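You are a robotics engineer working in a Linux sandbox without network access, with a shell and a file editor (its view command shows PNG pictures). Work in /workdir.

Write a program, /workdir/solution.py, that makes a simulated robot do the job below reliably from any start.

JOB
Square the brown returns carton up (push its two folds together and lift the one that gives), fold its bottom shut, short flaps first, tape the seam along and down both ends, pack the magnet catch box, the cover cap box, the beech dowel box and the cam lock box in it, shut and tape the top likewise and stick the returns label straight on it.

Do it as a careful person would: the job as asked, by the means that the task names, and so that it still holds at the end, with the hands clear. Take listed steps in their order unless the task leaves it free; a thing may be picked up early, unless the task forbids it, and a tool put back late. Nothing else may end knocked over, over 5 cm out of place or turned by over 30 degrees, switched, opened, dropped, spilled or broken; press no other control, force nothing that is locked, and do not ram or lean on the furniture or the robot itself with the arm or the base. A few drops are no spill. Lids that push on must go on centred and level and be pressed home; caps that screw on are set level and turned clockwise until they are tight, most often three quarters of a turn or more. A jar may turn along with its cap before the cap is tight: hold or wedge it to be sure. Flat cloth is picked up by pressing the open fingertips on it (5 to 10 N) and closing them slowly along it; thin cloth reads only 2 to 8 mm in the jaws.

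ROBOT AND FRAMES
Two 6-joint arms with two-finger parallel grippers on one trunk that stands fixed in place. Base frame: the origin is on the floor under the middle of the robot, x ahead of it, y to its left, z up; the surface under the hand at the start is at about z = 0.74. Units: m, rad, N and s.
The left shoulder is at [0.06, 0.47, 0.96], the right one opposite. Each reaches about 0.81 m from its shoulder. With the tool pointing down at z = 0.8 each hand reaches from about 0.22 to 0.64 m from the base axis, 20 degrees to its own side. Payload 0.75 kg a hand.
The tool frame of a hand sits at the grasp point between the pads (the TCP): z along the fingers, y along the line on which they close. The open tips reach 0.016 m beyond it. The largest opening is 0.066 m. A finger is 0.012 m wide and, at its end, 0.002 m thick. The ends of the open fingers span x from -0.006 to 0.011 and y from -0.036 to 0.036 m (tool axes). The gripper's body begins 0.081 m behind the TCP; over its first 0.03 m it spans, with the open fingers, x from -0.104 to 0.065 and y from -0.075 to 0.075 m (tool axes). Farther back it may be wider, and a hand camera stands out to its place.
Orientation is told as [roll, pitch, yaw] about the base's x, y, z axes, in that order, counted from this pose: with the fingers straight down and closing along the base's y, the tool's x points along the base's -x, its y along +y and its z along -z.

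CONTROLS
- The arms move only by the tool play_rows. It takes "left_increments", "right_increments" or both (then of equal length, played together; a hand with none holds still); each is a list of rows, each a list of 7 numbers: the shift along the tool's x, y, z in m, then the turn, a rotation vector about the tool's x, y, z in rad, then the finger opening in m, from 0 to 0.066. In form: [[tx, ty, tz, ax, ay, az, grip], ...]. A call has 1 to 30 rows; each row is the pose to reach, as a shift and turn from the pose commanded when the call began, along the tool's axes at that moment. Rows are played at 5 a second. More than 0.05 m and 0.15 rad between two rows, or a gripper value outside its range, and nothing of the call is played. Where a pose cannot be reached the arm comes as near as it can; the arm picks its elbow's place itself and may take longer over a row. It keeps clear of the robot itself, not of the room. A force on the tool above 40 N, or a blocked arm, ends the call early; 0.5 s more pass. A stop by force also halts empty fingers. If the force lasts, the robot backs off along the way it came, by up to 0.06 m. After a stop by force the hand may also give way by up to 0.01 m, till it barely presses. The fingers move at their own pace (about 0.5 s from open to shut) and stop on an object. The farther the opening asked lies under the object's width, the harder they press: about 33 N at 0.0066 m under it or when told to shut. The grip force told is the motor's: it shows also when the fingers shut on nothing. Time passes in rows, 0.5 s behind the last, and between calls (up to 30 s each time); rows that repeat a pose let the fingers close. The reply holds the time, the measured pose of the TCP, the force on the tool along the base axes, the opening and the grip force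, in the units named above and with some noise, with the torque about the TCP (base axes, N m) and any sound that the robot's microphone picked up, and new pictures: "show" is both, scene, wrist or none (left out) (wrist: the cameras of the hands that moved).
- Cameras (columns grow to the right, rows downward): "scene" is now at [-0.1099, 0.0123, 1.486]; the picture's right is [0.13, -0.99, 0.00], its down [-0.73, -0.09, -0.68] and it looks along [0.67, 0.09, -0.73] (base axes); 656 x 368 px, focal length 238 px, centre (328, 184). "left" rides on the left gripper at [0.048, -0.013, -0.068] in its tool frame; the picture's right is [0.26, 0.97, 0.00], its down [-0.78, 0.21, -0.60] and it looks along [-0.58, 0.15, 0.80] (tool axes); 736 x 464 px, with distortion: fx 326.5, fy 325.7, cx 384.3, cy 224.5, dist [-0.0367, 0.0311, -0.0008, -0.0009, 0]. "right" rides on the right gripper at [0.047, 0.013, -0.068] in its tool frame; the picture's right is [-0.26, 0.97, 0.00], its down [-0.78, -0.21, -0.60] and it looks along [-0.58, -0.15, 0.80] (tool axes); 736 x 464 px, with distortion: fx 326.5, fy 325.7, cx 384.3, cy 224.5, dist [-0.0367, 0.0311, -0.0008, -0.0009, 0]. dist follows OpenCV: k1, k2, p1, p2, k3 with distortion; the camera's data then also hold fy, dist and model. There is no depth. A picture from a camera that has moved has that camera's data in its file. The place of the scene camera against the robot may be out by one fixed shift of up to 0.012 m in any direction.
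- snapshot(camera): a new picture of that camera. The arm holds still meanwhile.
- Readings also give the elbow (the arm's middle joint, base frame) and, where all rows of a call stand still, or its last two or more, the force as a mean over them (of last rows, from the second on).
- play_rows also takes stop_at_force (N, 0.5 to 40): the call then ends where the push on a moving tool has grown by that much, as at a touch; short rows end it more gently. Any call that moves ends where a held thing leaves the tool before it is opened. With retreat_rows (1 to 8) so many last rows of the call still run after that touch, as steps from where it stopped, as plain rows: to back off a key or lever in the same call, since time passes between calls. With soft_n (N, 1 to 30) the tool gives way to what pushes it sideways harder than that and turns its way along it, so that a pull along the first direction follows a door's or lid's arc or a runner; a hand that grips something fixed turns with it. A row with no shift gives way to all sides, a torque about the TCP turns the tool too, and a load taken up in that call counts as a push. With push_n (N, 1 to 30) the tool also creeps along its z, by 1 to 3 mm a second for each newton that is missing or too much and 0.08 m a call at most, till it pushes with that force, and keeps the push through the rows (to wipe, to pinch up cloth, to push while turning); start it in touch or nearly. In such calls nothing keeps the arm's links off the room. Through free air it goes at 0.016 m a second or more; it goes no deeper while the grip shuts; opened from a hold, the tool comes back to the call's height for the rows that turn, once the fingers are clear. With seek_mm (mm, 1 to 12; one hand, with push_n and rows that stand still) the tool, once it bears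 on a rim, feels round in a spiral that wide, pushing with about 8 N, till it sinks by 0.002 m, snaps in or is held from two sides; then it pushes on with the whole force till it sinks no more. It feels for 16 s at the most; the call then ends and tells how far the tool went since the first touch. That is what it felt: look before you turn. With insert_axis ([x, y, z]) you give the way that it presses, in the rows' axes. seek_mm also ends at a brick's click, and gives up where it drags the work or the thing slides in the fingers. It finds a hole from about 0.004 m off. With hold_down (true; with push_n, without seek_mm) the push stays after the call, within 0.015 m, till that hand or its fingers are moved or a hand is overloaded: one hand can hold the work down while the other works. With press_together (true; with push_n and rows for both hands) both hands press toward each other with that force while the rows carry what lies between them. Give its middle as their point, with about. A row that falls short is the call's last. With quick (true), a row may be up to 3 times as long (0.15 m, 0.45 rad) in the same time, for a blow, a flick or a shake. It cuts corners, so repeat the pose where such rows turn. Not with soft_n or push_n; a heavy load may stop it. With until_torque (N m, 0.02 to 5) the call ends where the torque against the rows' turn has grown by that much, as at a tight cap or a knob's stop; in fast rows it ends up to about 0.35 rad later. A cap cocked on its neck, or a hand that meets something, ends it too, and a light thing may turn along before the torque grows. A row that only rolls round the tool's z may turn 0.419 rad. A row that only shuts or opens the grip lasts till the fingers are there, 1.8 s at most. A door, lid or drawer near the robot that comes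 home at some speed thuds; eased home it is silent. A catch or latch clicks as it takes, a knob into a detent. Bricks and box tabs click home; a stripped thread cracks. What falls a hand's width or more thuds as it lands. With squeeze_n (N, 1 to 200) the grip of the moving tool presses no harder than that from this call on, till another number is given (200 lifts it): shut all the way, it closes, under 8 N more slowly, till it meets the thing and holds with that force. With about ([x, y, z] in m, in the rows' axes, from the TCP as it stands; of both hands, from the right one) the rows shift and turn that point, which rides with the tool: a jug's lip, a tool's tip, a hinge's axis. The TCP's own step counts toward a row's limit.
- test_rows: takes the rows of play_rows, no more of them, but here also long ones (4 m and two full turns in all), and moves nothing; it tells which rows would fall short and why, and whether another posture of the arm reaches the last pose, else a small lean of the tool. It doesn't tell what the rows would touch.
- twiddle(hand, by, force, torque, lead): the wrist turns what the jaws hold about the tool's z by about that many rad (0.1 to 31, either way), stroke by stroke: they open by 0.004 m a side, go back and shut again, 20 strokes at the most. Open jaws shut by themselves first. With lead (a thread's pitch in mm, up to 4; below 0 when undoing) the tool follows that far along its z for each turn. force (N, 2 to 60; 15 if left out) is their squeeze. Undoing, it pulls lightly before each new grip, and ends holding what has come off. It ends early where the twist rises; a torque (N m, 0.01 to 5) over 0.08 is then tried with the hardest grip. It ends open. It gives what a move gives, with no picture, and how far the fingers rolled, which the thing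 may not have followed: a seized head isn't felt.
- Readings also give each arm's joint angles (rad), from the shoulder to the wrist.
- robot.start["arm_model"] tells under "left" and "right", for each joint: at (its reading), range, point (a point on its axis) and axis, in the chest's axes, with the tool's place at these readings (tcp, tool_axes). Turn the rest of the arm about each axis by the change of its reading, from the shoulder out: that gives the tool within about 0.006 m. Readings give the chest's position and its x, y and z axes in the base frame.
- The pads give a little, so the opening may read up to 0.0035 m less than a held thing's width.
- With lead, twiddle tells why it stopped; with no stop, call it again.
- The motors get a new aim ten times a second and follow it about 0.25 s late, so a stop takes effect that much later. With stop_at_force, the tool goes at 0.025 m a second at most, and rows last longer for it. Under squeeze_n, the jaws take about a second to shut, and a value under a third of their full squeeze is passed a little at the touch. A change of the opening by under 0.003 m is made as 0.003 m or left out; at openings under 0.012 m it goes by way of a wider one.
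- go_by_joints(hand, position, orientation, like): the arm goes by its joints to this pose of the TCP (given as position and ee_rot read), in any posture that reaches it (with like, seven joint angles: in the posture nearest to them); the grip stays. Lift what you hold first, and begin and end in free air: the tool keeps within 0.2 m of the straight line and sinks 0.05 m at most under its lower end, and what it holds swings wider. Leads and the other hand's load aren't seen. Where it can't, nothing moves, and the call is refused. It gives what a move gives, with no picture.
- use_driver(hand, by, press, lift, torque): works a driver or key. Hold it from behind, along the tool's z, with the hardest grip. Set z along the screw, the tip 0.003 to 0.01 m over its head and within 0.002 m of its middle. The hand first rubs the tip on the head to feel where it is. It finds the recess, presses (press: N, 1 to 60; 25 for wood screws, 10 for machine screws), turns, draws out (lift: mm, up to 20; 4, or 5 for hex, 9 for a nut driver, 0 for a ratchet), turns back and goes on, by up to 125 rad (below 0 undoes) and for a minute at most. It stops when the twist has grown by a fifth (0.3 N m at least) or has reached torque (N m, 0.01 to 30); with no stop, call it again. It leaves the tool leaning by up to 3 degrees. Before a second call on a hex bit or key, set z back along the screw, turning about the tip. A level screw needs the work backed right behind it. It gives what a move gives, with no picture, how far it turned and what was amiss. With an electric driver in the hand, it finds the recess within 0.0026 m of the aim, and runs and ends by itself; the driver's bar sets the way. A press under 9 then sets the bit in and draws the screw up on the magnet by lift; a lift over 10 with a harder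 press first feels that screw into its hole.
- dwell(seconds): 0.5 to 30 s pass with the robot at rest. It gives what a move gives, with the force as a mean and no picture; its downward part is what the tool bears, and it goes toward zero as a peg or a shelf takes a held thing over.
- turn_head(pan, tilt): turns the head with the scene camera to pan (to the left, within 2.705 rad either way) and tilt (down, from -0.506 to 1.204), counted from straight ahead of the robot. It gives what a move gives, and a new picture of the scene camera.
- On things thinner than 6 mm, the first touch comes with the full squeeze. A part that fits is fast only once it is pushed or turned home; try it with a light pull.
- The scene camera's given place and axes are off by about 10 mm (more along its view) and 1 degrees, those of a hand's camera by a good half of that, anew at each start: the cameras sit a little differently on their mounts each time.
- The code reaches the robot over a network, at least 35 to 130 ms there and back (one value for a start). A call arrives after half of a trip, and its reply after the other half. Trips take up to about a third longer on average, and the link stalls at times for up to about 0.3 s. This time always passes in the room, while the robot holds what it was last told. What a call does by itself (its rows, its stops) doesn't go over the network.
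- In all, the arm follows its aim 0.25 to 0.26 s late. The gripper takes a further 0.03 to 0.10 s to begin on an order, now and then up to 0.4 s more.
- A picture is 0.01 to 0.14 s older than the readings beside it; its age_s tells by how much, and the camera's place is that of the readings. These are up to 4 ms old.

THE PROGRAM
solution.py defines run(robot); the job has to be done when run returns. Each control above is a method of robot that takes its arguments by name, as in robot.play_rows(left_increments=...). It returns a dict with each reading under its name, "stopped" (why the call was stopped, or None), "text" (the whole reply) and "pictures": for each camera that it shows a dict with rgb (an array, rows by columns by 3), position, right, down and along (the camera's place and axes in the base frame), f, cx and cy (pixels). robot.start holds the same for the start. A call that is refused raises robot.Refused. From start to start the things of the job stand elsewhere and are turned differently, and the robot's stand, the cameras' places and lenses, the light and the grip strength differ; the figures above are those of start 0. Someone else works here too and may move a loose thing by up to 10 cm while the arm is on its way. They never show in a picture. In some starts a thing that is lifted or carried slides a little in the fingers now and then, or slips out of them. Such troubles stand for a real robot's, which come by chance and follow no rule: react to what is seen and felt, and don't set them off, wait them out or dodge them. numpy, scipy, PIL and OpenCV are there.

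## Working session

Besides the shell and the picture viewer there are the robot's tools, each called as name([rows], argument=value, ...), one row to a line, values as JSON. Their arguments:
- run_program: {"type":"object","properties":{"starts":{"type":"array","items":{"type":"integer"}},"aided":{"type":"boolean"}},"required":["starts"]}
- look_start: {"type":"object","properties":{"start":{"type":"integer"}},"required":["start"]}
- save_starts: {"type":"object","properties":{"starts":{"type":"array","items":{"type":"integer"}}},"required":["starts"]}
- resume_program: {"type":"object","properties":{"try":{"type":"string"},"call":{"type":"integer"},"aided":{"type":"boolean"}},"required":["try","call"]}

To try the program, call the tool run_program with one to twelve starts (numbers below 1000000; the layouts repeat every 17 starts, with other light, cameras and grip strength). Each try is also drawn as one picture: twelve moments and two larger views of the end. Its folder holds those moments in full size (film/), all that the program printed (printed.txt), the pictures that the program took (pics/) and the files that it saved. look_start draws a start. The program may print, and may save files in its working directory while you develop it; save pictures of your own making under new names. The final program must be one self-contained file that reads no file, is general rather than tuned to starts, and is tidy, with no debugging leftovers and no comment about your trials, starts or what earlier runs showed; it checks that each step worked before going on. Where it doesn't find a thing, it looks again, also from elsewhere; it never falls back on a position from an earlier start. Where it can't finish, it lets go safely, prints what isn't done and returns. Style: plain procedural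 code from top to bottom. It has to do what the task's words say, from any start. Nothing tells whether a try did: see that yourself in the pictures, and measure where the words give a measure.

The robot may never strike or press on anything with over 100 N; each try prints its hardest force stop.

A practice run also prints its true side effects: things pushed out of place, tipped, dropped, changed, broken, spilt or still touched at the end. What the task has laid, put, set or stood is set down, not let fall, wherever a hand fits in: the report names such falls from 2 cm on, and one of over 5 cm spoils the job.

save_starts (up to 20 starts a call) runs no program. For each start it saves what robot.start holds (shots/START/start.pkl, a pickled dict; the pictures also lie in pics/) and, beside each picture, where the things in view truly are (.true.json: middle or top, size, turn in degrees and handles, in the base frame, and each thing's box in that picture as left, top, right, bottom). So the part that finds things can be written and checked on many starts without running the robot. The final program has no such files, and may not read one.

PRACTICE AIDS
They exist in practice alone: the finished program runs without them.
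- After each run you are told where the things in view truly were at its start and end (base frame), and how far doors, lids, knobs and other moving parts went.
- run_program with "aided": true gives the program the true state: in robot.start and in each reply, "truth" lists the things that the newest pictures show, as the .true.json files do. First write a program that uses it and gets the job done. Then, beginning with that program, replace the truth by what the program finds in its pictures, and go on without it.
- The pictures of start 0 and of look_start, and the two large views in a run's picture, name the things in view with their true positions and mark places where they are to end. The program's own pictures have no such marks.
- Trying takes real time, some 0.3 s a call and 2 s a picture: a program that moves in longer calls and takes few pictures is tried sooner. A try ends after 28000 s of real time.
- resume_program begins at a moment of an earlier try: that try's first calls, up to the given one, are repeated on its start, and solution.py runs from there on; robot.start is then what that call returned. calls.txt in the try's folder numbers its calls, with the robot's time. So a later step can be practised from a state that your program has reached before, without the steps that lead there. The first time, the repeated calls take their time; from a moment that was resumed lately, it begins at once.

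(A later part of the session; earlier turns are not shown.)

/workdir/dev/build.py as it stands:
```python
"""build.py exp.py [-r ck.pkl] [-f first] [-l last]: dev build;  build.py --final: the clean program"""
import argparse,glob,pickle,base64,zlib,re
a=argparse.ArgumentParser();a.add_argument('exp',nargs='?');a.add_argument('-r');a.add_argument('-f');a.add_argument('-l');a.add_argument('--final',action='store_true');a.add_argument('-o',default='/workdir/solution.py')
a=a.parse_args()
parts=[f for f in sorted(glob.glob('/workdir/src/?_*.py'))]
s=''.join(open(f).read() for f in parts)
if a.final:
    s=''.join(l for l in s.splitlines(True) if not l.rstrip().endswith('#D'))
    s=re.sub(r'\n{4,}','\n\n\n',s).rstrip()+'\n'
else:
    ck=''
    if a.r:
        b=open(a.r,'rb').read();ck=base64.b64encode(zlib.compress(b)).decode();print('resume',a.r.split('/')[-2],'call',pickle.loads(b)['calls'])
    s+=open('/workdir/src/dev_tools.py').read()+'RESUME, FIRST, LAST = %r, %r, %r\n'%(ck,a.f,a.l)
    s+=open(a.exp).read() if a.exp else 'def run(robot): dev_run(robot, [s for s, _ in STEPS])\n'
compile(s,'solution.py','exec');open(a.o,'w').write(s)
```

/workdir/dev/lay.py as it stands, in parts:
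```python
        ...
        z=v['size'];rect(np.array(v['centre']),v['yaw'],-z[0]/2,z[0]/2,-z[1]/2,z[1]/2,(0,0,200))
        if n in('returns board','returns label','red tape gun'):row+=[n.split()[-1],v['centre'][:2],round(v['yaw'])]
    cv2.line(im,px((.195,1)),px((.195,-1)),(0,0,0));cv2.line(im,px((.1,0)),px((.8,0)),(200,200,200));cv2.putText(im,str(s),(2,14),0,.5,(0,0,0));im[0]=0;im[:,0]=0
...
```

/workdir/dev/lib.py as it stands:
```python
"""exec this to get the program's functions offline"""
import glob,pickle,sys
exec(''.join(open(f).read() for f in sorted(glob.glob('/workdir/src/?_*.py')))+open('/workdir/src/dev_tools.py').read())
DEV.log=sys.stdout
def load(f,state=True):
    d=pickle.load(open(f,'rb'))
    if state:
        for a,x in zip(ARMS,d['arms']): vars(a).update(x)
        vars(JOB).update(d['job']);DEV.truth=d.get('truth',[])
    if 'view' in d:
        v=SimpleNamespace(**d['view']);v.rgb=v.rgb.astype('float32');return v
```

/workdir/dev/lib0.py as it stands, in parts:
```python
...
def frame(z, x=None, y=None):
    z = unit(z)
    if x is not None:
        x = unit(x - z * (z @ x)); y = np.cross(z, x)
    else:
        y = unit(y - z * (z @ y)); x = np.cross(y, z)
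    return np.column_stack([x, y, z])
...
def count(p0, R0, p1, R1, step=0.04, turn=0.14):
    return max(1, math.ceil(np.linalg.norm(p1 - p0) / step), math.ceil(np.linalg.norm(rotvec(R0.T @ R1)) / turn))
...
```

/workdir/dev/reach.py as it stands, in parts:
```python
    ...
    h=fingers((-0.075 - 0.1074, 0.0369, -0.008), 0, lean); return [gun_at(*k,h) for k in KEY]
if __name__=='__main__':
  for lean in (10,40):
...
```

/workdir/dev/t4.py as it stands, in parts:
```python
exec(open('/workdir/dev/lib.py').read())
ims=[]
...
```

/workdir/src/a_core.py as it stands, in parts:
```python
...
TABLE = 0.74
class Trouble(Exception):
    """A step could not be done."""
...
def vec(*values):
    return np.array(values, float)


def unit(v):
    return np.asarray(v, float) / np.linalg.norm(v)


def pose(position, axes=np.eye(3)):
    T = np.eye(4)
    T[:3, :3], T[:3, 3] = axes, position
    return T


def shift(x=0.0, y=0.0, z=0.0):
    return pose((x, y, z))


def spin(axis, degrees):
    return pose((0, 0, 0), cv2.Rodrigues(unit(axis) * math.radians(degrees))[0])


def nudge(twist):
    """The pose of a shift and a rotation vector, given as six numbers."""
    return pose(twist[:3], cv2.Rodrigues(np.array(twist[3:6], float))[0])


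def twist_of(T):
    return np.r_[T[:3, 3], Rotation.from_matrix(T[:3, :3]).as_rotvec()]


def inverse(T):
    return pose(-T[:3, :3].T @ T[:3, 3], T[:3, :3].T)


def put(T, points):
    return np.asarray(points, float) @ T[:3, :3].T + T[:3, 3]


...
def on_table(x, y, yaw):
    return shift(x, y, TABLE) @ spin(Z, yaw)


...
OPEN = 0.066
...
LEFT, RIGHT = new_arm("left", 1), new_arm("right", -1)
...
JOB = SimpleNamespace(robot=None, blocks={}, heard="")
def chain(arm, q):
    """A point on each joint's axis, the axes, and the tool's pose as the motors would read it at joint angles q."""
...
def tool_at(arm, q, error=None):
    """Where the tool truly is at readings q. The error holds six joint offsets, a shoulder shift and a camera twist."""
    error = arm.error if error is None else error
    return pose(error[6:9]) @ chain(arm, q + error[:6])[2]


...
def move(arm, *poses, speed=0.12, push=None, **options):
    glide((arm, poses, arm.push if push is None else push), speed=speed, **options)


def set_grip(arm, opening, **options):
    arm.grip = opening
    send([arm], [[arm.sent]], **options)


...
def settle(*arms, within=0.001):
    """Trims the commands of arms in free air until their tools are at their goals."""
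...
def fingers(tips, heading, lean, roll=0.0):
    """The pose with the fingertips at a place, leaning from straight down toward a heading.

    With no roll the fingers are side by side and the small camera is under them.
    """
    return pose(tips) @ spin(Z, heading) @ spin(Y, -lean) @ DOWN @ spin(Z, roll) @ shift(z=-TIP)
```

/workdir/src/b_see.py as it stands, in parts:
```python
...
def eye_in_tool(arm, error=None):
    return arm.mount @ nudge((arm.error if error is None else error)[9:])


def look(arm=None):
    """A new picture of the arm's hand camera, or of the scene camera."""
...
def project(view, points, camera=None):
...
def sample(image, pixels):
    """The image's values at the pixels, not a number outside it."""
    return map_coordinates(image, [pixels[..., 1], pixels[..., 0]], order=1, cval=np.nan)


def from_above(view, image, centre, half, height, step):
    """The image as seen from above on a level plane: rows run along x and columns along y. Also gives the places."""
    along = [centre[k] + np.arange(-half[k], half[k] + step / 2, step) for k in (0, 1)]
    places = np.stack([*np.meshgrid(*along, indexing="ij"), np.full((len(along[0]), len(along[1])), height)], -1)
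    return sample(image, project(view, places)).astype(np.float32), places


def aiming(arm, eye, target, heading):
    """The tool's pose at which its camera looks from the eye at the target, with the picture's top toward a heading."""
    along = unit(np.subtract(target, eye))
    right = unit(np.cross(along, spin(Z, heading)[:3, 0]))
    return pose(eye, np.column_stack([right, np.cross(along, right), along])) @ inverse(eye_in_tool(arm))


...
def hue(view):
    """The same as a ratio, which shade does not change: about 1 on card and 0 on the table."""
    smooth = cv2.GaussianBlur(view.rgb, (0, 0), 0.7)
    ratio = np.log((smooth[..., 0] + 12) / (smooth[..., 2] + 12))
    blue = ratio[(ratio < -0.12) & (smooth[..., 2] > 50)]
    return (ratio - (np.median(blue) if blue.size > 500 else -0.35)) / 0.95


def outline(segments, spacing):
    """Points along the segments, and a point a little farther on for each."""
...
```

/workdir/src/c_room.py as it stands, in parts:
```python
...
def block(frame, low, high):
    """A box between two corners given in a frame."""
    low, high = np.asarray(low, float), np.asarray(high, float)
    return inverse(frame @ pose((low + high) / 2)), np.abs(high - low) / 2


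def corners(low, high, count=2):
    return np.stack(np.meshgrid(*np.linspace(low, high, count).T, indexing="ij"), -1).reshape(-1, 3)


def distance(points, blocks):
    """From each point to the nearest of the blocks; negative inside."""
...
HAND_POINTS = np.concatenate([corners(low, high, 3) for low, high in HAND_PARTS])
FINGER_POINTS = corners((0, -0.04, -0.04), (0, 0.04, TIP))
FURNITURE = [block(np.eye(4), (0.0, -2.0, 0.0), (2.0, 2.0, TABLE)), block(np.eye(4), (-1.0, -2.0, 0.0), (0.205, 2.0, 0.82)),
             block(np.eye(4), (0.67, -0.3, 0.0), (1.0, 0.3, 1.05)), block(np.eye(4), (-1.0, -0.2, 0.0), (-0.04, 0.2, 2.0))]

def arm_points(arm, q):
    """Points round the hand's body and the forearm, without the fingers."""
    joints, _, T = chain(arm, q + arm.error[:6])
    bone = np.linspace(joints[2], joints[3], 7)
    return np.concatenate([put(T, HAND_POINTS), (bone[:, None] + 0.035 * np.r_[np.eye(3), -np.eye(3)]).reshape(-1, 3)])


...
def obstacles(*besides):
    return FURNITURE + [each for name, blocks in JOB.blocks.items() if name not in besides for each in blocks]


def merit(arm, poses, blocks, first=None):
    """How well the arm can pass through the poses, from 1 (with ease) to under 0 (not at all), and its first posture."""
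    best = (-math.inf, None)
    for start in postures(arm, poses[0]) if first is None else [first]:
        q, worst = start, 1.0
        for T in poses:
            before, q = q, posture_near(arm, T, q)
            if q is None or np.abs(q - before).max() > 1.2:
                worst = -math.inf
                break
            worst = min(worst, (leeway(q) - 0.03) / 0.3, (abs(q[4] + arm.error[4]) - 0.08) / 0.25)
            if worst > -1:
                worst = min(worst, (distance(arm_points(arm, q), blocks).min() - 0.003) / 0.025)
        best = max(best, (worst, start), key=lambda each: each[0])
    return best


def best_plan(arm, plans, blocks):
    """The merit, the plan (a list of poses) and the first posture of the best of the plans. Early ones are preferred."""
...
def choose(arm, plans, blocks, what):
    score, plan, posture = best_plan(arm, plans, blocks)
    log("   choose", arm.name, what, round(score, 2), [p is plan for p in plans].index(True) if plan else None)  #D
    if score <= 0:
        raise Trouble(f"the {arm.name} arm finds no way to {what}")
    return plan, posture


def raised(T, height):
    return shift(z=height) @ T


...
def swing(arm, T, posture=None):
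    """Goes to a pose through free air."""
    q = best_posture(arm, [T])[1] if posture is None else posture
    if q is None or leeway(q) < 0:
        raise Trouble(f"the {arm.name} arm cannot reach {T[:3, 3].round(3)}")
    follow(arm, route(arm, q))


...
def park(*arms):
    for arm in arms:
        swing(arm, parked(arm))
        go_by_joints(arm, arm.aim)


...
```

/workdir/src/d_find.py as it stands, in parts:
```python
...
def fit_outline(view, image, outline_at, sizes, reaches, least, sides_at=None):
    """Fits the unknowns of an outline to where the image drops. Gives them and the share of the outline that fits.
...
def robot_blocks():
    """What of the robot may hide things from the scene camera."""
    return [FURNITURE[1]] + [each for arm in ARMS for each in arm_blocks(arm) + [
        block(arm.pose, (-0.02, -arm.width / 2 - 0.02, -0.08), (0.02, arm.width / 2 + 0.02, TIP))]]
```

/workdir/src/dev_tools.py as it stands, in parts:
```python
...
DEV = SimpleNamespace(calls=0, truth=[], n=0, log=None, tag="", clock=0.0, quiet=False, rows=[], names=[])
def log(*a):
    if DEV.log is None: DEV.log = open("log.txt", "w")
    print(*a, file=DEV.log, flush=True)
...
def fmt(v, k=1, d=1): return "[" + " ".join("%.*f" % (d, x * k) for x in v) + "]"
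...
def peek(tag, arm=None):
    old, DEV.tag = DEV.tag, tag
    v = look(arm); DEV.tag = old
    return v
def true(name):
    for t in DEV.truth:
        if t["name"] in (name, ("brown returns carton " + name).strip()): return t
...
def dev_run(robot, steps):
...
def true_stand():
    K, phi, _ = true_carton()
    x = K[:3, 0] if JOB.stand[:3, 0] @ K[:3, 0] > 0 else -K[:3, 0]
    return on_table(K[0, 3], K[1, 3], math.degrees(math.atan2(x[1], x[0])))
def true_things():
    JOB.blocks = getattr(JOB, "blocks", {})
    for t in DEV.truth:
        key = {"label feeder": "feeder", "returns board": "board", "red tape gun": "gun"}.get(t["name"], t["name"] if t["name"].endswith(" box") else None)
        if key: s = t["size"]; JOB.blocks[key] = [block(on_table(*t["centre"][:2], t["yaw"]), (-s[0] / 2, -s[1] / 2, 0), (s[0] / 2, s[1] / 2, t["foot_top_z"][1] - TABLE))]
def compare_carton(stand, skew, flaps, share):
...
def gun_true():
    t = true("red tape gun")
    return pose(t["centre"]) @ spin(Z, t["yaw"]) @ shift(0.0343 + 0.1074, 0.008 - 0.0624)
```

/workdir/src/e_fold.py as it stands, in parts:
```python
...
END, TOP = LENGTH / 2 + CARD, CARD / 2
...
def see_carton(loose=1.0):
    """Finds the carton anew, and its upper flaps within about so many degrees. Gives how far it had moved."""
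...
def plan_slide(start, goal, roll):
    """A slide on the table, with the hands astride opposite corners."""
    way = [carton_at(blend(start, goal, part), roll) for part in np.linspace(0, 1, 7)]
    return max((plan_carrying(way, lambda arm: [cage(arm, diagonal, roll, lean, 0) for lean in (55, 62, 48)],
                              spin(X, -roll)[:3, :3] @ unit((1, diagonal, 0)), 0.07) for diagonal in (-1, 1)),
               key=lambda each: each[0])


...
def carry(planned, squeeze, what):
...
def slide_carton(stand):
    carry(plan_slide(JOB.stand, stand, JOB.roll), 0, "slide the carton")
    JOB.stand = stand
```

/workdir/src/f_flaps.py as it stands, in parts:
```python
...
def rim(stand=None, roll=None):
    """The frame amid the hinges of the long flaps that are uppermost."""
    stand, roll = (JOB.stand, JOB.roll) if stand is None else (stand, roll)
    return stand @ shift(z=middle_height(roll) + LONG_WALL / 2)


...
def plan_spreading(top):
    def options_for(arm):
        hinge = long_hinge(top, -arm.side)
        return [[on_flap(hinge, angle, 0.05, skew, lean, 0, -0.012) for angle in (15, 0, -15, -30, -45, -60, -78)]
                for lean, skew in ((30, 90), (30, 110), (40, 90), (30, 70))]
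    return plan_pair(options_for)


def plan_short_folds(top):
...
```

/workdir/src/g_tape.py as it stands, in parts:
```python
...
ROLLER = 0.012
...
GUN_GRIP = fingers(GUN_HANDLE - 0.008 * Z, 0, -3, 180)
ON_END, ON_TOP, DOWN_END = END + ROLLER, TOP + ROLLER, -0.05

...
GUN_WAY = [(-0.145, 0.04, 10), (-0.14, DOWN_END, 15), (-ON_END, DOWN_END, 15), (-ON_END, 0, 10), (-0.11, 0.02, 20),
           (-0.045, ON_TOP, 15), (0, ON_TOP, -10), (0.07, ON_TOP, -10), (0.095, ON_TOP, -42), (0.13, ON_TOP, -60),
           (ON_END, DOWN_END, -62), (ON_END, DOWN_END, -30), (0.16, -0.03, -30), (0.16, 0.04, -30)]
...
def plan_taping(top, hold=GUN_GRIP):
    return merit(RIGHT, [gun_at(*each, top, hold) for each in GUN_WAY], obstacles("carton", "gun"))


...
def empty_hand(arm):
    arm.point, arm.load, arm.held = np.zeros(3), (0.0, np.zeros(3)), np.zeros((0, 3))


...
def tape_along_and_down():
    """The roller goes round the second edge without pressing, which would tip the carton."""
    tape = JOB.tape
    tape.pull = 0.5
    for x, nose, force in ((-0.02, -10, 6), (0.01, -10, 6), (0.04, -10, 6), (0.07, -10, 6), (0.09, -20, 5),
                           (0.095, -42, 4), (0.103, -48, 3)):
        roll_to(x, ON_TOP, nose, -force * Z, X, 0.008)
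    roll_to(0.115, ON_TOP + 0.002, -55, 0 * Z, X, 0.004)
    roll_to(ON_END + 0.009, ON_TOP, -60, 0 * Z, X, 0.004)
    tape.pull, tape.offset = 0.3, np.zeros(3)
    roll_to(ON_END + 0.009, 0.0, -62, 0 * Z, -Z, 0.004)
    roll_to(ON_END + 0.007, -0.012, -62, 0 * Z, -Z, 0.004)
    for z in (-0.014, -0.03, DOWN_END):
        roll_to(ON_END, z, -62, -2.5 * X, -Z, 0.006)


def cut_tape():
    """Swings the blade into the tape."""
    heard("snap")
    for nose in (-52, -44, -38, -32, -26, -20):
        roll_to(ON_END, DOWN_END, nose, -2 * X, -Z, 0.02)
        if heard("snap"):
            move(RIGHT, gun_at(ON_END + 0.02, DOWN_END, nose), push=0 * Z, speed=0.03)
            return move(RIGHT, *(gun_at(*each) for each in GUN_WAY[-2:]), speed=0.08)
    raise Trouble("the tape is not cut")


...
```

View /workdir/dev/v.png

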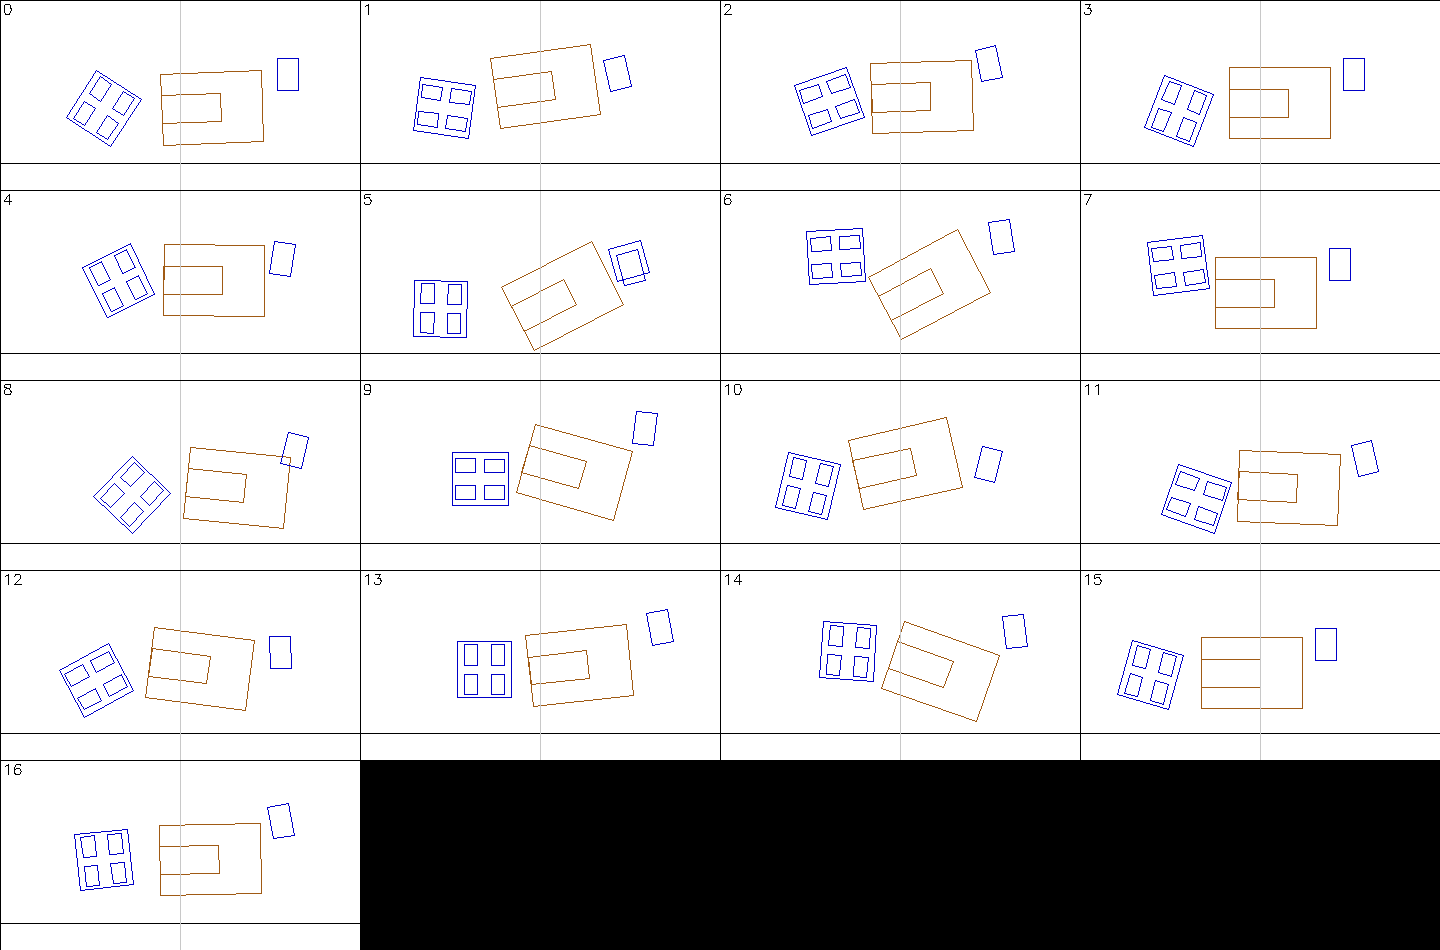

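```bash
cd /workdir; python3 - <<'E'
exec(open('dev/lib.py').read())
for q in ([1.4,0.3,2.4,-1.9,0.5,2.6],[1.3,0.3,2.3,-2.1,0.4,2.5]):
    pass
rows=pickle.load(open('runs/059_start3/rows.pkl','rb')); load('runs/059_start3/ck_pack.pkl')
P=[block(np.eye(4), (-1.0, -2.0, 0.0), (0.195, 2.0, 0.81))]
for r in rows:
    if r[0] in (354,355,362) and r[1]=='left':
        for q in (r[2],r[3]):
            pts=np.r_[arm_points(LEFT,q),put(tool_at(LEFT,q),FINGER_POINTS)]; d=distance(pts,P); print(r[0],d.min().round(4),d.argmin(),pts[d.argmin()].round(3))
E
sed -n 1,15p dev/t4.py; python3 dev/t4.py 2>&1 | tail -18 | tr '\n' ';'
```

```text
354 0.0193 131 [0.184 0.134 0.829]
354 0.0123 128 [0.164 0.113 0.822]
355 0.0267 128 [0.212 0.063 0.83 ]
355 0.0219 128 [0.213 0.063 0.822]
362 0.0163 178 [0.201 0.062 0.825]
362 0.0475 178 [0.195 0.067 0.857]
exec(open('/workdir/dev/lib.py').read())
ims=[]
for s in range(17):
    st=pickle.load(open(f'shots/{s}/start.pkl','rb')); p=st['pictures']['scene']; v=view_of(p,camera_pose(p))
    im=np.stack([from_above(v,v.rgb[...,k],(0.42,0),(0.32,0.7),TABLE,0.004)[0] for k in range(3)],-1)
    h,pl=from_above(v,hue(v),(0.42,0),(0.32,0.7),TABLE,0.004)
    blue=(np.abs(h)<0.15)&(im[...,2]>50)
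    edge=[]
    for j in range(100,260,25):
        r=np.nonzero(np.convolve(blue[:,j],np.ones(3),'valid')==3)[0]; edge.append(pl[r[0],j,0] if len(r) else 0)
    print(s,np.round(edge,3))
    ims.append(np.nan_to_num(im[::-1,::-1]).astype('uint8'))
ims+=[ims[0]*0]*3
from PIL import Image
Image.fromarray(np.vstack([np.hstack(ims[i:i+4]) for i in range(0,20,4)])).save('dev/v.png')
0 [0.216 0.216 0.216 0.22  0.216 0.216 0.216];1 [0.236 0.236 0.236 0.236 0.24  0.24  0.24 ];2 [0.276 0.276 0.276 0.276 0.276 0.276 0.276];3 [0.232 0.228 0.228 0.228 0.228 0.236 0.228];4 [0.276 0.276 0.272 0.272 0.272 0.272 0.272];5 [0.208 0.208 0.208 0.508 0.212 0.216 0.456];6 [0.28  0.28  0.6   0.544 0.284 0.284 0.284];7 [0.22 0.22 0.22 0.22 0.22 0.22 0.22];8 [0.192 0.192 0.192 0.196 0.196 0.196 0.2  ];9 [0.268 0.268 0.264 0.26  0.26  0.256 0.256];10 [0.232 0.228 0.228 0.228 0.228 0.232 0.228];11 [0.196 0.196 0.196 0.192 0.196 0.196 0.196];12 [0.236 0.236 0.236 0.236 0.24  0.24  0.24 ];13 [0.224 0.224 0.224 0.228 0.228 0.232 0.232];14 [0.528 0.564 0.284 0.284 0.284 0.284 0.284];15 [0.224 0.228 0.228 0.228 0.228 0.232 0.232];16 [0.232 0.232 0.232 0.232 0.232 0.232 0.232];
```

```bash
cd /workdir; cat > dev/t9.py <<'E'
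exec(open('dev/lib.py').read())
from PIL import Image
def top(v,F,half,step):
    a=[np.arange(-h,h+step/2,step) for h in half]
    P=np.stack([*np.meshgrid(a[0],a[1],indexing='ij'),np.zeros((len(a[0]),len(a[1])))],-1)
    px=project(v,put(F,P)); im=np.nan_to_num(np.stack([sample(v.rgb[...,k],px) for k in range(3)],-1)).astype('uint8')
    return im[::-1,::-1].copy()
if __name__=='__main__':
  ims=[]
  for f,n in (('v008l_over',0),('v015l_over',1),('v022l_over',2),('v029l_over',3)):
    v=load('runs/059_start3/v007s_s.pkl'); B=[t for t in DEV.truth if t['name'].endswith(' box')]
    v=load('runs/059_start3/%s.pkl'%f); t=B[n]; print(t)
    im=top(v,pose(vec(*t['centre'][:2],t['foot_top_z'][1]))@spin(Z,t['yaw']),(0.05,0.04),0.00025)
    for a in range(-40,41,10):
        im[200+4*a,::6]=(0,255,0)
        if abs(a)<40: im[::6,160+4*a]=(0,255,0)
    ims.append(im)
  Image.fromarray(np.hstack(ims)).save('dev/v.png')
E
python3 dev/t9.py
```

```text
{'name': 'magnet catch box', 'centre': [0.447, 0.315, 0.767], 'size': [0.072, 0.048, 0.036], 'yaw': 159.0, 'tilt': 0, 'foot_top_z': [0.749, 0.785]}
{'name': 'cover cap box', 'centre': [0.35, 0.353, 0.767], 'size': [0.072, 0.048, 0.036], 'yaw': 159.0, 'tilt': 0, 'foot_top_z': [0.749, 0.785]}
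{'name': 'beech dowel box', 'centre': [0.412, 0.225, 0.767], 'size': [0.072, 0.048, 0.036], 'yaw': 159.0, 'tilt': 0, 'foot_top_z': [0.749, 0.785]}
{'name': 'cam lock box', 'centre': [0.315, 0.263, 0.767], 'size': [0.072, 0.048, 0.036], 'yaw': 159.0, 'tilt': 0, 'foot_top_z': [0.749, 0.785]}
```

View /workdir/dev/v.png

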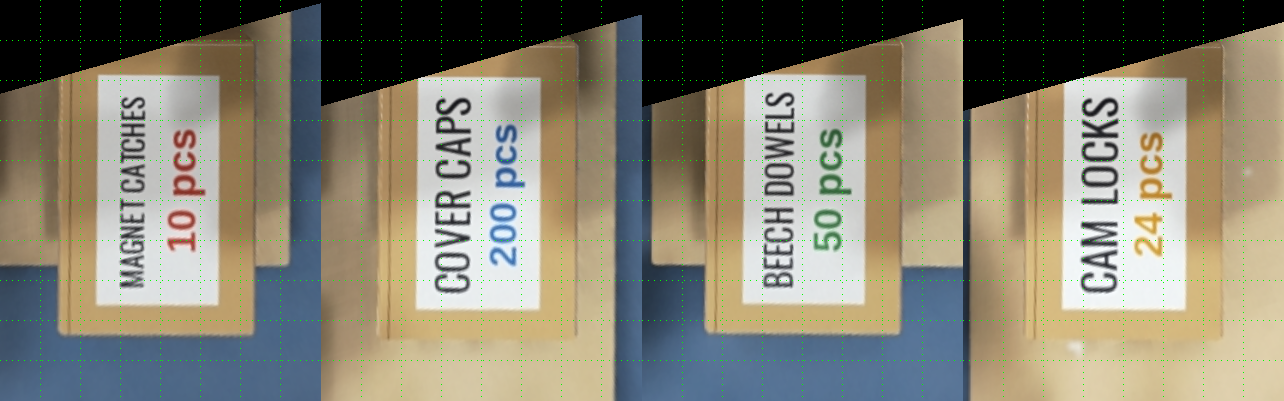

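```bash
cd /workdir; cat > dev/t10.py <<'E'
exec(open('dev/t9.py').read().split("if __name__")[0])
import glob
load('runs/059_start3/v007s_s.pkl'); G=gun_true(); L=true('returns label'); print(L, true('label feeder'), true('returns board'), true('red tape gun'))
load('runs/033_start3/v001s_things.pkl'); G=gun_true()
ck=pickle.load(open('runs/011_start3/ck_sq.pkl','rb'))
best=[]
for f in sorted(glob.glob('runs/0[0-4]*_start3/v*r_*.pkl')):
    try: v=load(f)
    except Exception as e: continue
    if v is None or not hasattr(v,'camera'): continue
    px=project(v,put(G,[(0,0,0),(-0.29,0.037,0),(-0.1,0.12,0)])); 
    if (px>0).all() and (px<(736,464)).all(): best.append((round(np.linalg.norm(v.camera[:3,3]-put(G,(-0.1,0.05,0))),3),f,v.camera[:3,3].round(2)))
for b in sorted(best,key=lambda b:b[0])[:8]: print(b)
E
python3 dev/t10.py
```

```text
{'name': 'returns label', 'centre': [0.514, -0.335, 0.815], 'size': [0.076, 0.114, 0.0], 'yaw': -90.0, 'tilt': 0, 'foot_top_z': [0.814, 0.816]} {'name': 'label feeder', 'centre': [0.54, -0.335, 0.777], 'size': [0.12, 0.118, 0.075], 'yaw': -90.0, 'tilt': 0, 'foot_top_z': [0.74, 0.815]} {'name': 'returns board', 'centre': [0.381, 0.289, 0.744], 'size': [0.2, 0.19, 0.009], 'yaw': 159.0, 'tilt': 0, 'foot_top_z': [0.74, 0.749]} {'name': 'red tape gun', 'centre': [0.443, -0.467, 0.769], 'size': [0.307, 0.125, 0.058], 'yaw': 7.0, 'tilt': 0, 'foot_top_z': [0.74, 0.798], 'handles': [[0.352, -0.496, 0.769]]}
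```

```bash
cd /workdir; python3 - <<'E'
s=open('src/c_room.py').read()
s=s.replace('''FURNITURE = [block(np.eye(4), (0.0, -2.0, 0.0), (2.0, 2.0, TABLE)), block(np.eye(4), (-1.0, -2.0, 0.0), (0.205, 2.0, 0.82)),
             block(np.eye(4), (0.67, -0.3, 0.0), (1.0, 0.3, 1.05)), block(np.eye(4), (-1.0, -0.2, 0.0), (-0.04, 0.2, 2.0))]''','''PLATFORM = block(np.eye(4), (-1.0, -2.0, 0.0), (0.195, 2.0, 0.81))
FURNITURE = [PLATFORM, block(np.eye(4), (0.0, -2.0, 0.0), (2.0, 2.0, TABLE)),
             block(np.eye(4), (0.67, -0.3, 0.0), (1.0, 0.3, 1.05)), block(np.eye(4), (-1.0, -0.2, 0.0), (-0.04, 0.2, 2.0))]''')
s=s.replace('''                worst = min(worst, (distance(arm_points(arm, q), blocks).min() - 0.003) / 0.025)
''','''                as_read = np.r_[put(chain(arm, q)[2], np.r_[HAND_POINTS, FINGER_POINTS])]
                worst = min(worst, (distance(arm_points(arm, q), blocks).min() - 0.003) / 0.025,
                            (distance(as_read, [PLATFORM]).min() - 0.02) / 0.02)
''').replace("np.r_[put(chain(arm, q)[2], np.r_[HAND_POINTS, FINGER_POINTS])]","put(chain(arm, q)[2], np.r_[HAND_POINTS, FINGER_POINTS])")
open('src/c_room.py','w').write(s)
s=open('src/d_find.py').read()
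s=s.replace("[FURNITURE[1]]","[PLATFORM]")
s+='''

def rectangle(low, high, z=0.0):
    ring = [(low[0], low[1], z), (high[0], low[1], z), (high[0], high[1], z), (low[0], high[1], z)]
    return list(zip(ring, ring[1:] + ring[:1]))


def fit_rigid(view, image, frame, segments, sizes, reach, least):
    """Fits the pose of a frame that carries an outline, looking so far for it. Gives the pose and the share that fits."""
    points, ahead = outline(segments, 0.003)
    first = reach * view.lens[0, 0] / np.linalg.norm(put(frame, points.mean(axis=0)) - view.camera[:3, 3])
    x, share = fit_outline(view, image, lambda x: put(frame @ nudge(x), np.array([points, ahead])), np.array(sizes),
                           np.geomspace(max(first, 3), 3, 5), least)
    return frame @ nudge(x), share


def spot(view, parts, centre, half, height, step, yaws, count=1):
    """The scores and poses of the best matches of a level pattern. Each part is an image and a test for its area."""
    tops = [from_above(view, image.astype(np.float32), centre, (half, half), height, step) for image, _ in parts]
    grid, places = np.stack(np.meshgrid(*[np.arange(-60, 61) * step] * 2, indexing="ij"), -1), tops[0][1]
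    scores = []
    for yaw in yaws:
        areas = [inside(*np.moveaxis(grid @ spin(Z, yaw)[:2, :2], -1, 0)).astype(np.float32) for _, inside in parts]
        scores.append(np.prod([np.maximum(cv2.filter2D(np.nan_to_num(top), -1, area / area.sum(), borderType=cv2.BORDER_CONSTANT), 0)
                               for (top, _), area in zip(tops, areas)], axis=0))
    scores, found = np.array(scores), []
    for _ in range(count):
        turn, *place = np.unravel_index(scores.argmax(), scores.shape)
        found.append((scores.max() ** (1 / len(parts)), pose(places[tuple(place)]) @ spin(Z, yaws[turn])))
        scores[:, np.linalg.norm(places - places[tuple(place)], axis=-1) < 0.042] = 0
    return found


def within(half, outer=None):
    """The test for a rectangle about the origin, or for the band between it and a margin outside it."""
    def test(u, v):
        beyond = np.maximum(np.abs(u) - half[0], np.abs(v) - half[1])
        return beyond < 0 if outer is None else (beyond > 0) & (beyond < outer)
    return test


def look_at(arm, target, distance_off, attempt=0):
    """Looks down at a target between the open fingers, from another side at each attempt."""
    bearing = math.degrees(math.atan2(*(target - arm.shoulder)[1::-1]))
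    views = [[aiming(arm, target - distance_off * (spin(Z, bearing + side) @ spin(Y, 90 - slant))[:3, 0], target, bearing + 180 + turn)]
             for slant in (8, 20, 35) for side in (0, 50, -50)[attempt % 3:] for turn in (side, side + 180)]
    plan, posture = choose(arm, views, obstacles(), "look at a thing")
    arm.grip = OPEN
    swing(arm, plan[0], posture)
    return look(arm)


def close_in(arm, thing, hold, sight, steps):
    """Takes the hand by steps back from its hold to a thing, finding that anew at each. Gives its pose, or None."""
    for step in steps:
        move(arm, step(thing @ hold), speed=0.08)
        thing = sight(look(arm), thing)
        if thing is None:
            return None
    move(arm, steps[-1](thing @ hold), thing @ hold, speed=0.05)
    settle(arm)
    return thing
'''
s=s.replace('''def close_in(arm, thing, hold, sight, steps):
    """Takes the hand by steps back from its hold to a thing, finding that anew at each. Gives its pose, or None."""
    for step in steps:
        move(arm, step(thing @ hold), speed=0.08)
        thing = sight(look(arm), thing)
        if thing is None:
            return None
    move(arm, steps[-1](thing @ hold), thing @ hold, speed=0.05)
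''','''def close_in(arm, thing, hold, sight, stops):
    """Takes the hand to its hold on a thing by way of stops, at each of which it finds the thing anew.

    The hold and the stops are given in the thing's frame. Gives the thing's pose, or None if it has gone.
    """
    for stop in stops:
        move(arm, thing @ stop, speed=0.08)
        thing = sight(look(arm), thing)
        if thing is None:
            return None
    move(arm, thing @ stops[-1], thing @ hold, speed=0.05)
''')
open('src/d_find.py','w').write(s)
s=open('src/g_tape.py').read()
s=s.replace("END + ROLLER, TOP + ROLLER, -0.05","END + ROLLER, TOP + ROLLER, -0.048")
open('src/g_tape.py','w').write(s)
E
cat > src/h_pack.py <<'E'


# ---------------------------------------------------------------- packing

# A box's frame lies under its middle, with x along its length. On its top is a white sticker with a coloured count.
BOX, STICKER, BOARD = vec(0.072, 0.048, 0.036), vec(0.0284, 0.0151), vec(0.2, 0.19, 0.009)
BOX_LOW, BOX_HIGH = BOX * (-0.5, -0.5, 0), BOX * (0.5, 0.5, 1)
BOX_GRIP = fingers((0, 0, BOX[2] - 0.012), 0, 18)
BOX_INKS = {"magnet catch box": (0.7, -0.35, -0.35), "cover cap box": (-0.6, 0.0, 0.6),
            "beech dowel box": (-0.4, 0.55, -0.15), "cam lock box": (0.5, 0.2, -0.7)}
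FLOOR = 0.007

# The boxes lie two by two about the carton's middle, where the short flaps can swing down past them.
SLOTS = [(-1, -1), (1, -1), (-1, 1), (1, 1)]


def sight_box(view, box, sizes=(0.01, 0.01, 0.005, 0.004, 0.004, 0.2), reach=0.007):
    """Fits the sticker of a box. Gives the box's pose, or None."""
    top, share = fit_rigid(view, -hue(view), box @ shift(z=BOX[2]), rectangle(-STICKER, STICKER), sizes, reach, 0.1)
    log("    box", fmt(twist_of(inverse(box) @ top @ shift(z=-BOX[2])), 1000), "%.2f" % share)  #D
    return top @ shift(z=-BOX[2]) if share > 0.55 else None


def ink_of(view, box):
    """The colour of the print on a box's sticker, against its paper."""
    pixels = project(view, put(box, corners((*-0.85 * STICKER, BOX[2]), (*0.85 * STICKER, BOX[2]), 30)[::30]))
    tints = np.log(np.stack([np.nan_to_num(sample(view.rgb[..., k], pixels)) for k in range(3)], axis=1) + 12)
    tints -= tints.mean(axis=1, keepdims=True)
    tints -= np.median(tints, axis=0)
    return unit(tints[np.argsort(np.linalg.norm(tints, axis=1))[-70:]].mean(axis=0))


def boxes_in(view, centre, half, height):
    """The boxes that show with their tops at about a height, each with the name that its print tells."""
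    tone = hue(view)
    parts = [((tone > 0.12) & (tone < 0.62), within(STICKER)), (tone > 0.7, within(STICKER + 0.001, 0.006))]
    boxes = [sight_box(view, top @ shift(z=-BOX[2]), reach=0.004)
             for score, top in spot(view, parts, centre, half, height, 0.002, range(-90, 90, 6), 5) if score > 0.6]
    inks = [(ink_of(view, box), box) for box in boxes if box is not None]
    for ink, box in inks: log("    ink", fmt(ink, 1, 2), fmt(box[:3, 3], 1, 3))  #D
    return {max(BOX_INKS, key=lambda name: ink @ unit(BOX_INKS[name])): box for ink, box in inks}


def survey_boxes(names):
    """Finds the named boxes on and about the board."""
    for attempt in range(3):
        view = look_at(LEFT, put(JOB.board, 0.04 * Z), 0.36 + 0.04 * attempt, attempt)
        found = boxes_in(view, JOB.board[:2, 3], 0.22, TABLE + BOARD[2] + BOX[2])
        for name in set(names) & set(found):
            JOB.boxes[name], JOB.blocks[name] = found[name], [block(found[name], BOX_LOW, BOX_HIGH)]
        names = [name for name in names if name not in found]
        if not names:
            return
    raise Trouble(f"the {names[0]} is not to be seen")


def way_into(stand, slot, tilt):
    """A box's poses from above the flaps to against a long wall, and down along it.

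    It pushes the carton a little way, so that it is sure to lie against the wall: the two rows only just fit.
    """
    along, across = slot
    x, tilt = 0.027 * along, -along * tilt
    stops = [(0, 0.015, 0.195, 25), (0, 0.024, 0.11, 15), (0.3 * x, 0.028, 0.058, tilt), (x, 0.032, 0.054, tilt),
             (x, 0.046, 0.054, tilt), (x, 0.0455, 0.03, tilt), (x, 0.0455, FLOOR + 0.002, tilt)]
    return [stand @ shift(x, across * y, z) @ spin(Y, tilted) @ spin(Z, 90 * across) for x, y, z, tilted in stops]


def plan_packing(stand, slot, hold=BOX_GRIP):
    return best_plan(LEFT, [[box @ hold for box in way_into(stand, slot, tilt)] for tilt in (6, 9, 12)], FURNITURE)


def box_in_hand(hold):
    """The tool's pose in the frame of the box that it holds, or None."""
    view = look(LEFT)
    tool = view.camera @ inverse(eye_in_tool(LEFT))
    box = sight_box(view, tool @ inverse(hold), (0.01, 0.002, 0.005, 0.02, 0.15, 0.03))
    return None if box is None or abs(LEFT.width - BOX[1]) > 0.005 else inverse(box) @ tool


def pick_box(name):
    """Gives the hold on the box, or None if it was not where it had been seen."""
    stops = [raised(BOX_GRIP, z) for z in (0.07, 0.03)]
    boxes = [JOB.boxes[name] @ spin(Z, turn) for turn in (0, 180)]
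    plan, posture = choose(LEFT, [[box @ T for T in (*stops, BOX_GRIP)] for box in boxes], obstacles(), "the " + name)
    LEFT.grip = OPEN
    swing(LEFT, plan[0], posture)
    box = close_in(LEFT, plan[-1] @ inverse(BOX_GRIP), BOX_GRIP, sight_box, stops)
    if box is None:
        return None
    set_grip(LEFT, 0.0, squeeze_n=12)
    JOB.blocks.pop(name, None)
    LEFT.held, LEFT.load = put(inverse(BOX_GRIP), corners(BOX_LOW, BOX_HIGH)), (0.08, np.zeros(3))
    move(LEFT, raised(LEFT.goal, 0.06))
    return BOX_GRIP


def put_box(slot):
    see_carton()
    score, plan, posture = plan_packing(JOB.stand, slot)
    log("   packing", round(score, 2))  #D
    swing(LEFT, plan[0], posture)
    move(LEFT, *plan[1:3], speed=0.08)
    hold = box_in_hand(BOX_GRIP)
    plan = [T @ inverse(BOX_GRIP) @ hold for T in plan]
    move(LEFT, plan[3], speed=0.04)
    settle(LEFT)
    move(LEFT, plan[4], speed=0.02)
    peek("wall")  #D
    move(LEFT, *plan[5:], speed=0.03)
    box_in_hand(hold)  #D
    set_grip(LEFT, BOX[1] + 0.004)
    empty_hand(LEFT)
    move(LEFT, plan[5], plan[3], speed=0.05)
    move(LEFT, *plan[2::-1])
E
cat > dev/w3.py <<'E'
def fix():
    JOB.skew, JOB.flaps, JOB.blocks, JOB.boxes = -1.9, np.array([[-27, -27, 0, 0], [90, 90, 90, 90.]]), {}, {}
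    see_carton(8); true_things(); JOB.gun = gun_true(); t = true("returns board"); JOB.board = on_table(*t["centre"][:2], t["yaw"])
    for target, tag in ((put(JOB.gun, (-0.14, 0.05, 0)), "gun"), (vec(*true("returns label")["centre"]), "label")):
        DEV.tag = tag; look_at(RIGHT, target, 0.36); look_at(RIGHT, target, 0.22, 1)
    park(RIGHT); survey_boxes(list(BOX_INKS)); log([(t["name"], t["centre"]) for t in DEV.truth if t["name"].endswith(" box")])
def slide():
    carry(plan_slide(JOB.stand, on_table(0.37, -0.02, 135), 0), 4, "slide"); JOB.stand = on_table(0.37, -0.02, 135); park(LEFT, RIGHT); see_carton(8)
def pack():
    for name, slot in zip(BOX_INKS, SLOTS):
        pick_box(name); put_box(slot); peek("s"); S = true_stand()
        log([(t["name"][:3], fmt(put(inverse(S), t["centre"]), 1000), t["tilt"]) for t in DEV.truth if t["name"].endswith(" box") and abs(t["centre"][1]) < 0.12])
    peek("in", LEFT); park(LEFT); see_carton(8)
def run(robot): dev_run(robot, [calibrate, fix, slide, pack, fold_short_flaps, fold_long_flaps])
E
cat > dev/t11.py <<'E'
exec(open('dev/lib.py').read())
import time
for f,n in (('v008l_over',0),('v015l_over',1),('v022l_over',2),('v029l_over',3)):
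    v=load('runs/059_start3/v007s_s.pkl'); B=[t for t in DEV.truth if t['name'].endswith(' box')]
    v=load('runs/059_start3/%s.pkl'%f); t=B[n]; t0=time.time()
    print(t['name'],list(boxes_in(v,t['centre'][:2],0.2,0.785)),time.time()-t0)
    sight_box(v,on_table(*t['centre'][:2],t['yaw'])@shift(0.004,-0.003,0.009))
for f in ('v009l_held','v011l_wall','v016l_held','v023l_held','v025l_wall'):
    v=load('runs/059_start3/%s.pkl'%f); tool=v.camera@inverse(eye_in_tool(LEFT))
    sight_box(v, tool @ inverse(BOX_GRIP), (0.01, 0.002, 0.005, 0.02, 0.15, 0.03))
load('runs/059_start3/ck_pack.pkl'); JOB.blocks={}
print(plan_slide(on_table(0.35,-0.034,89), on_table(0.37, -0.02, 135), 0)[0],[plan_packing(on_table(0.37,-0.02,135),s)[0] for s in SLOTS], plan_taping(rim(on_table(0.37,-0.02,135),0))[0])
E
python3 dev/t11.py
```

```text
    box [-2.0 -0.0 2.1 -0.2 -0.2 -58.7] 1.00
    box [-2.0 -3.1 -2.6 0.0 -0.2 -55.9] 0.41
    ink [0.81 -0.31 -0.50] [0.443 0.316 0.751]
magnet catch box ['magnet catch box'] 0.1749253273010254
    box [-0.2 3.8 2.1 0.2 0.2 -6.4] 1.00
    box [-1.8 -0.3 3.1 -0.1 -0.4 45.7] 1.00
    box [0.5 0.4 0.1 -0.2 -0.0 41.6] 0.18
    box [1.7 2.1 1.5 -0.3 -0.1 49.9] 0.48
    ink [-0.72 0.02 0.70] [0.346 0.353 0.752]
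cover cap box ['cover cap box'] 0.17283964157104492
    box [-0.3 3.9 3.1 0.1 0.4 -6.6] 1.00
    box [-1.2 -0.8 1.8 0.0 -0.3 44.6] 1.00
    ink [-0.50 0.81 -0.30] [0.409 0.227 0.751]
beech dowel box ['beech dowel box'] 0.16210579872131348
    box [-0.2 2.6 1.8 -0.0 0.3 -7.7] 1.00
    box [-3.5 -0.1 3.0 -0.1 -0.5 45.6] 0.98
    box [-0.1 0.6 -0.0 0.0 -0.0 -102.1] 0.27
    ink [0.59 0.19 -0.78] [0.312 0.264 0.752]
cam lock box ['cam lock box'] 0.1678307056427002
    box [-0.5 2.9 3.0 0.1 0.5 -6.7] 1.00
    box [-4.0 -0.1 3.8 -9.6 -3.7 -10.7] 0.96
    box [-4.0 -0.1 3.8 -8.5 -4.1 -10.7] 0.98
    box [-4.0 0.1 3.1 -3.7 -5.5 -14.9] 0.96
    box [-1.4 0.1 3.6 -2.1 -10.4 -10.5] 0.98
    box [-3.8 -0.1 -2.6 -8.6 44.8 -10.1] 0.89
-0.1906502552551528 [np.float64(0.7038513637622295), -inf, np.float64(0.8422881644556761), np.float64(0.5133737468184028)] 0.10930648758849057
```

```bash
cd /workdir; python3 - <<'E'
s=open('src/h_pack.py').read()
s=s.replace('''(0.7, -0.35, -0.35), "cover cap box": (-0.6, 0.0, 0.6),
            "beech dowel box": (-0.4, 0.55, -0.15), "cam lock box": (0.5, 0.2, -0.7)}''','''(0.8, -0.33, -0.47), "cover cap box": (-0.7, 0.0, 0.7),
            "beech dowel box": (-0.5, 0.8, -0.3), "cam lock box": (0.6, 0.2, -0.8)}''')
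s=s.replace("for tilt in (6, 9, 12)]","for tilt in (6, 3, 9, 0, 12)]")
open('src/h_pack.py','w').write(s)
s=open('src/g_tape.py').read()
s=s.replace("-62","-57").replace("(0.13, ON_TOP, -60)","(0.13, ON_TOP, -57)").replace("ON_END + 0.009, ON_TOP, -60","ON_END + 0.009, ON_TOP, -57").replace("(-52, -44, -38,","(-50, -44, -38,")
open('src/g_tape.py','w').write(s)
s=open('src/e_fold.py').read()
s=s.replace("unit((1, diagonal, 0)), 0.07)","unit((1, diagonal, 0)), 0.025)")
s=s.replace('''JOB.roll), 0, "slide the carton")''','''JOB.roll), 4, "slide the carton")''')
open('src/e_fold.py','w').write(s)
E
cat > dev/t11.py <<'E'
exec(open('dev/lib.py').read())
load('runs/057_start3/ck_slide.pkl'); JOB.blocks={}
def sc(x): return min(max(x,-0.9),0.99)
for h in (125,135,145):
  for x in (0.35,0.37,0.39):
    row=[]
    for y in (-0.05,-0.03,-0.01,0.01):
        S=on_table(x,y,h); top=rim(S,0)
        r=[plan_slide(on_table(0.37,-0.08,90), S, 0)[0],plan_spreading(top)[0],*[plan_packing(S,s)[0] for s in SLOTS], plan_taping(top)[0],plan_short_folds(top)[0]]
        row.append(' '.join('%2d'%int(sc(v)*10) for v in r))
    print(h,x,' | '.join(row))
E
python3 dev/t11.py
```

```text
125 0.35 -1  9  4  3  5  6  7  9 | -1  9  7  8  8  9  7  9 | -1  9  8  9  9  9  6  9 | -1  9  9  9  9  9  3  9
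125 0.37 -1  9  3  0  3  3  7  9 | -1  9  6  6  6  7  7  9 | -1  9  8  9  9  9  6  9 | -1  9  9  9  9  8  4  9
125 0.39 -1  9  0 -9  1 -9  7  9 | -1  9  4  3  4  4  7  9 | -1  9  7  7  7  7  6  9 | -1  9  9  8  9  8  3  9
135 0.35 -1  9  4  1  6  7  4  9 | -1  9  7  6  8  9  4  9 | -1  9  9  9  9  8  4  9 | -1  9  9  8  9  9  4  9
135 0.37 -1  9  2 -9  4  4  7  9 | -1  9  5  4  7  8  7  9 | -1  9  8  8  9  9  7  9 | -1  9  9  9  8  9  7  9
135 0.39 -1  9 -5 -9  2  0  7  9 | -1  9  3  1  5  6  7  9 | -1  9  6  6  7  9  7  9 | -1  9  9  9  8  9  7  6
145 0.35 -1  9  3 -9  6  7  1  9 | -1  9  6  5  9  8  1  9 | -1  9  8  8  8  9  1  9 | -1  9  8  9  9  9  1  5
145 0.37 -1  9  0 -9  4  6  8  9 | -1  9  4  2  7  8  8  8 | -1  9  7  7  8  9  8  2 | -1  9  8  9  9  9  7 -9
145 0.39 -1  9 -9 -9  2  3  8  5 | -1  9  2 -9  5  7  8 -9 | -1  9  6  4  8  9  8 -9 | -1  9  8  8  9  9  8 -9
```

```bash
cd /workdir; sed -i 's/for lean in (55, 62, 48)\]/for lean in (55, 47, 40, 62)]/' src/e_fold.py; python3 dev/t11.py | sed -n 4,6p; cat > dev/w3.py <<'E'
def fix():
    JOB.skew, JOB.flaps, JOB.blocks, JOB.boxes = -1.9, np.array([[0, 0, 0, 0], [90, 90, 90, 90.]]), {}, {}
    park(LEFT, RIGHT); see_carton(3); true_things(); JOB.gun = gun_true(); t = true("returns board"); JOB.board = on_table(*t["centre"][:2], t["yaw"]); L = vec(*true("returns label")["centre"]); B = [(t["name"], t["centre"]) for t in DEV.truth if t["name"].endswith(" box")]
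    for target, tag in ((put(JOB.gun, (-0.14, 0.05, 0)), "gun"), (L, "label")):
        DEV.tag = tag; look_at(RIGHT, target, 0.36); look_at(RIGHT, target, 0.22, 1)
    park(RIGHT); survey_boxes(list(BOX_INKS)); log(B)
def slide():
    slide_carton(on_table(0.37, -0.015, 133)); park(LEFT, RIGHT); see_carton(3)
def pack():
    for name, slot in zip(BOX_INKS, SLOTS):
        pick_box(name); put_box(slot); peek("s"); S = true_stand()
        log([(t["name"][:3], fmt(put(inverse(S), t["centre"]), 1000), t["tilt"]) for t in DEV.truth if t["name"].endswith(" box") and abs(t["centre"][1]) < 0.12])
    peek("in", LEFT); park(LEFT); see_carton(8)
def run(robot): dev_run(robot, [calibrate, fix, slide, spread_long_flaps, pack, fold_short_flaps, fold_long_flaps])
E
python3 dev/build.py dev/w3.py -r runs/057_start3/ck_slide.pkl -f fix; cat dev/lg
```

```text
135 0.35  1  9  4  1  6  7  4  9 |  1  9  7  6  8  9  4  9 |  1  9  9  9  9  8  4  9 |  1  9  9  8  9  9  4  9
135 0.37  1  9  2 -9  4  4  7  9 |  1  9  5  4  7  8  7  9 |  1  9  8  8  9  9  7  9 |  1  9  9  9  8  9  7  9
135 0.39  1  9 -5 -9  2  0  7  9 |  1  9  3  1  5  6  7  9 |  1  9  6  6  7  9  7  9 |  1  9  9  9  8  9  7  6
resume 057_start3 call 349
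#!/bin/bash
# lg run [from-step] [width]
sed -n "/^== ${2:-.}/,\$p" /workdir/runs/$1*/log.txt | cut -c1-${3:-150}
```

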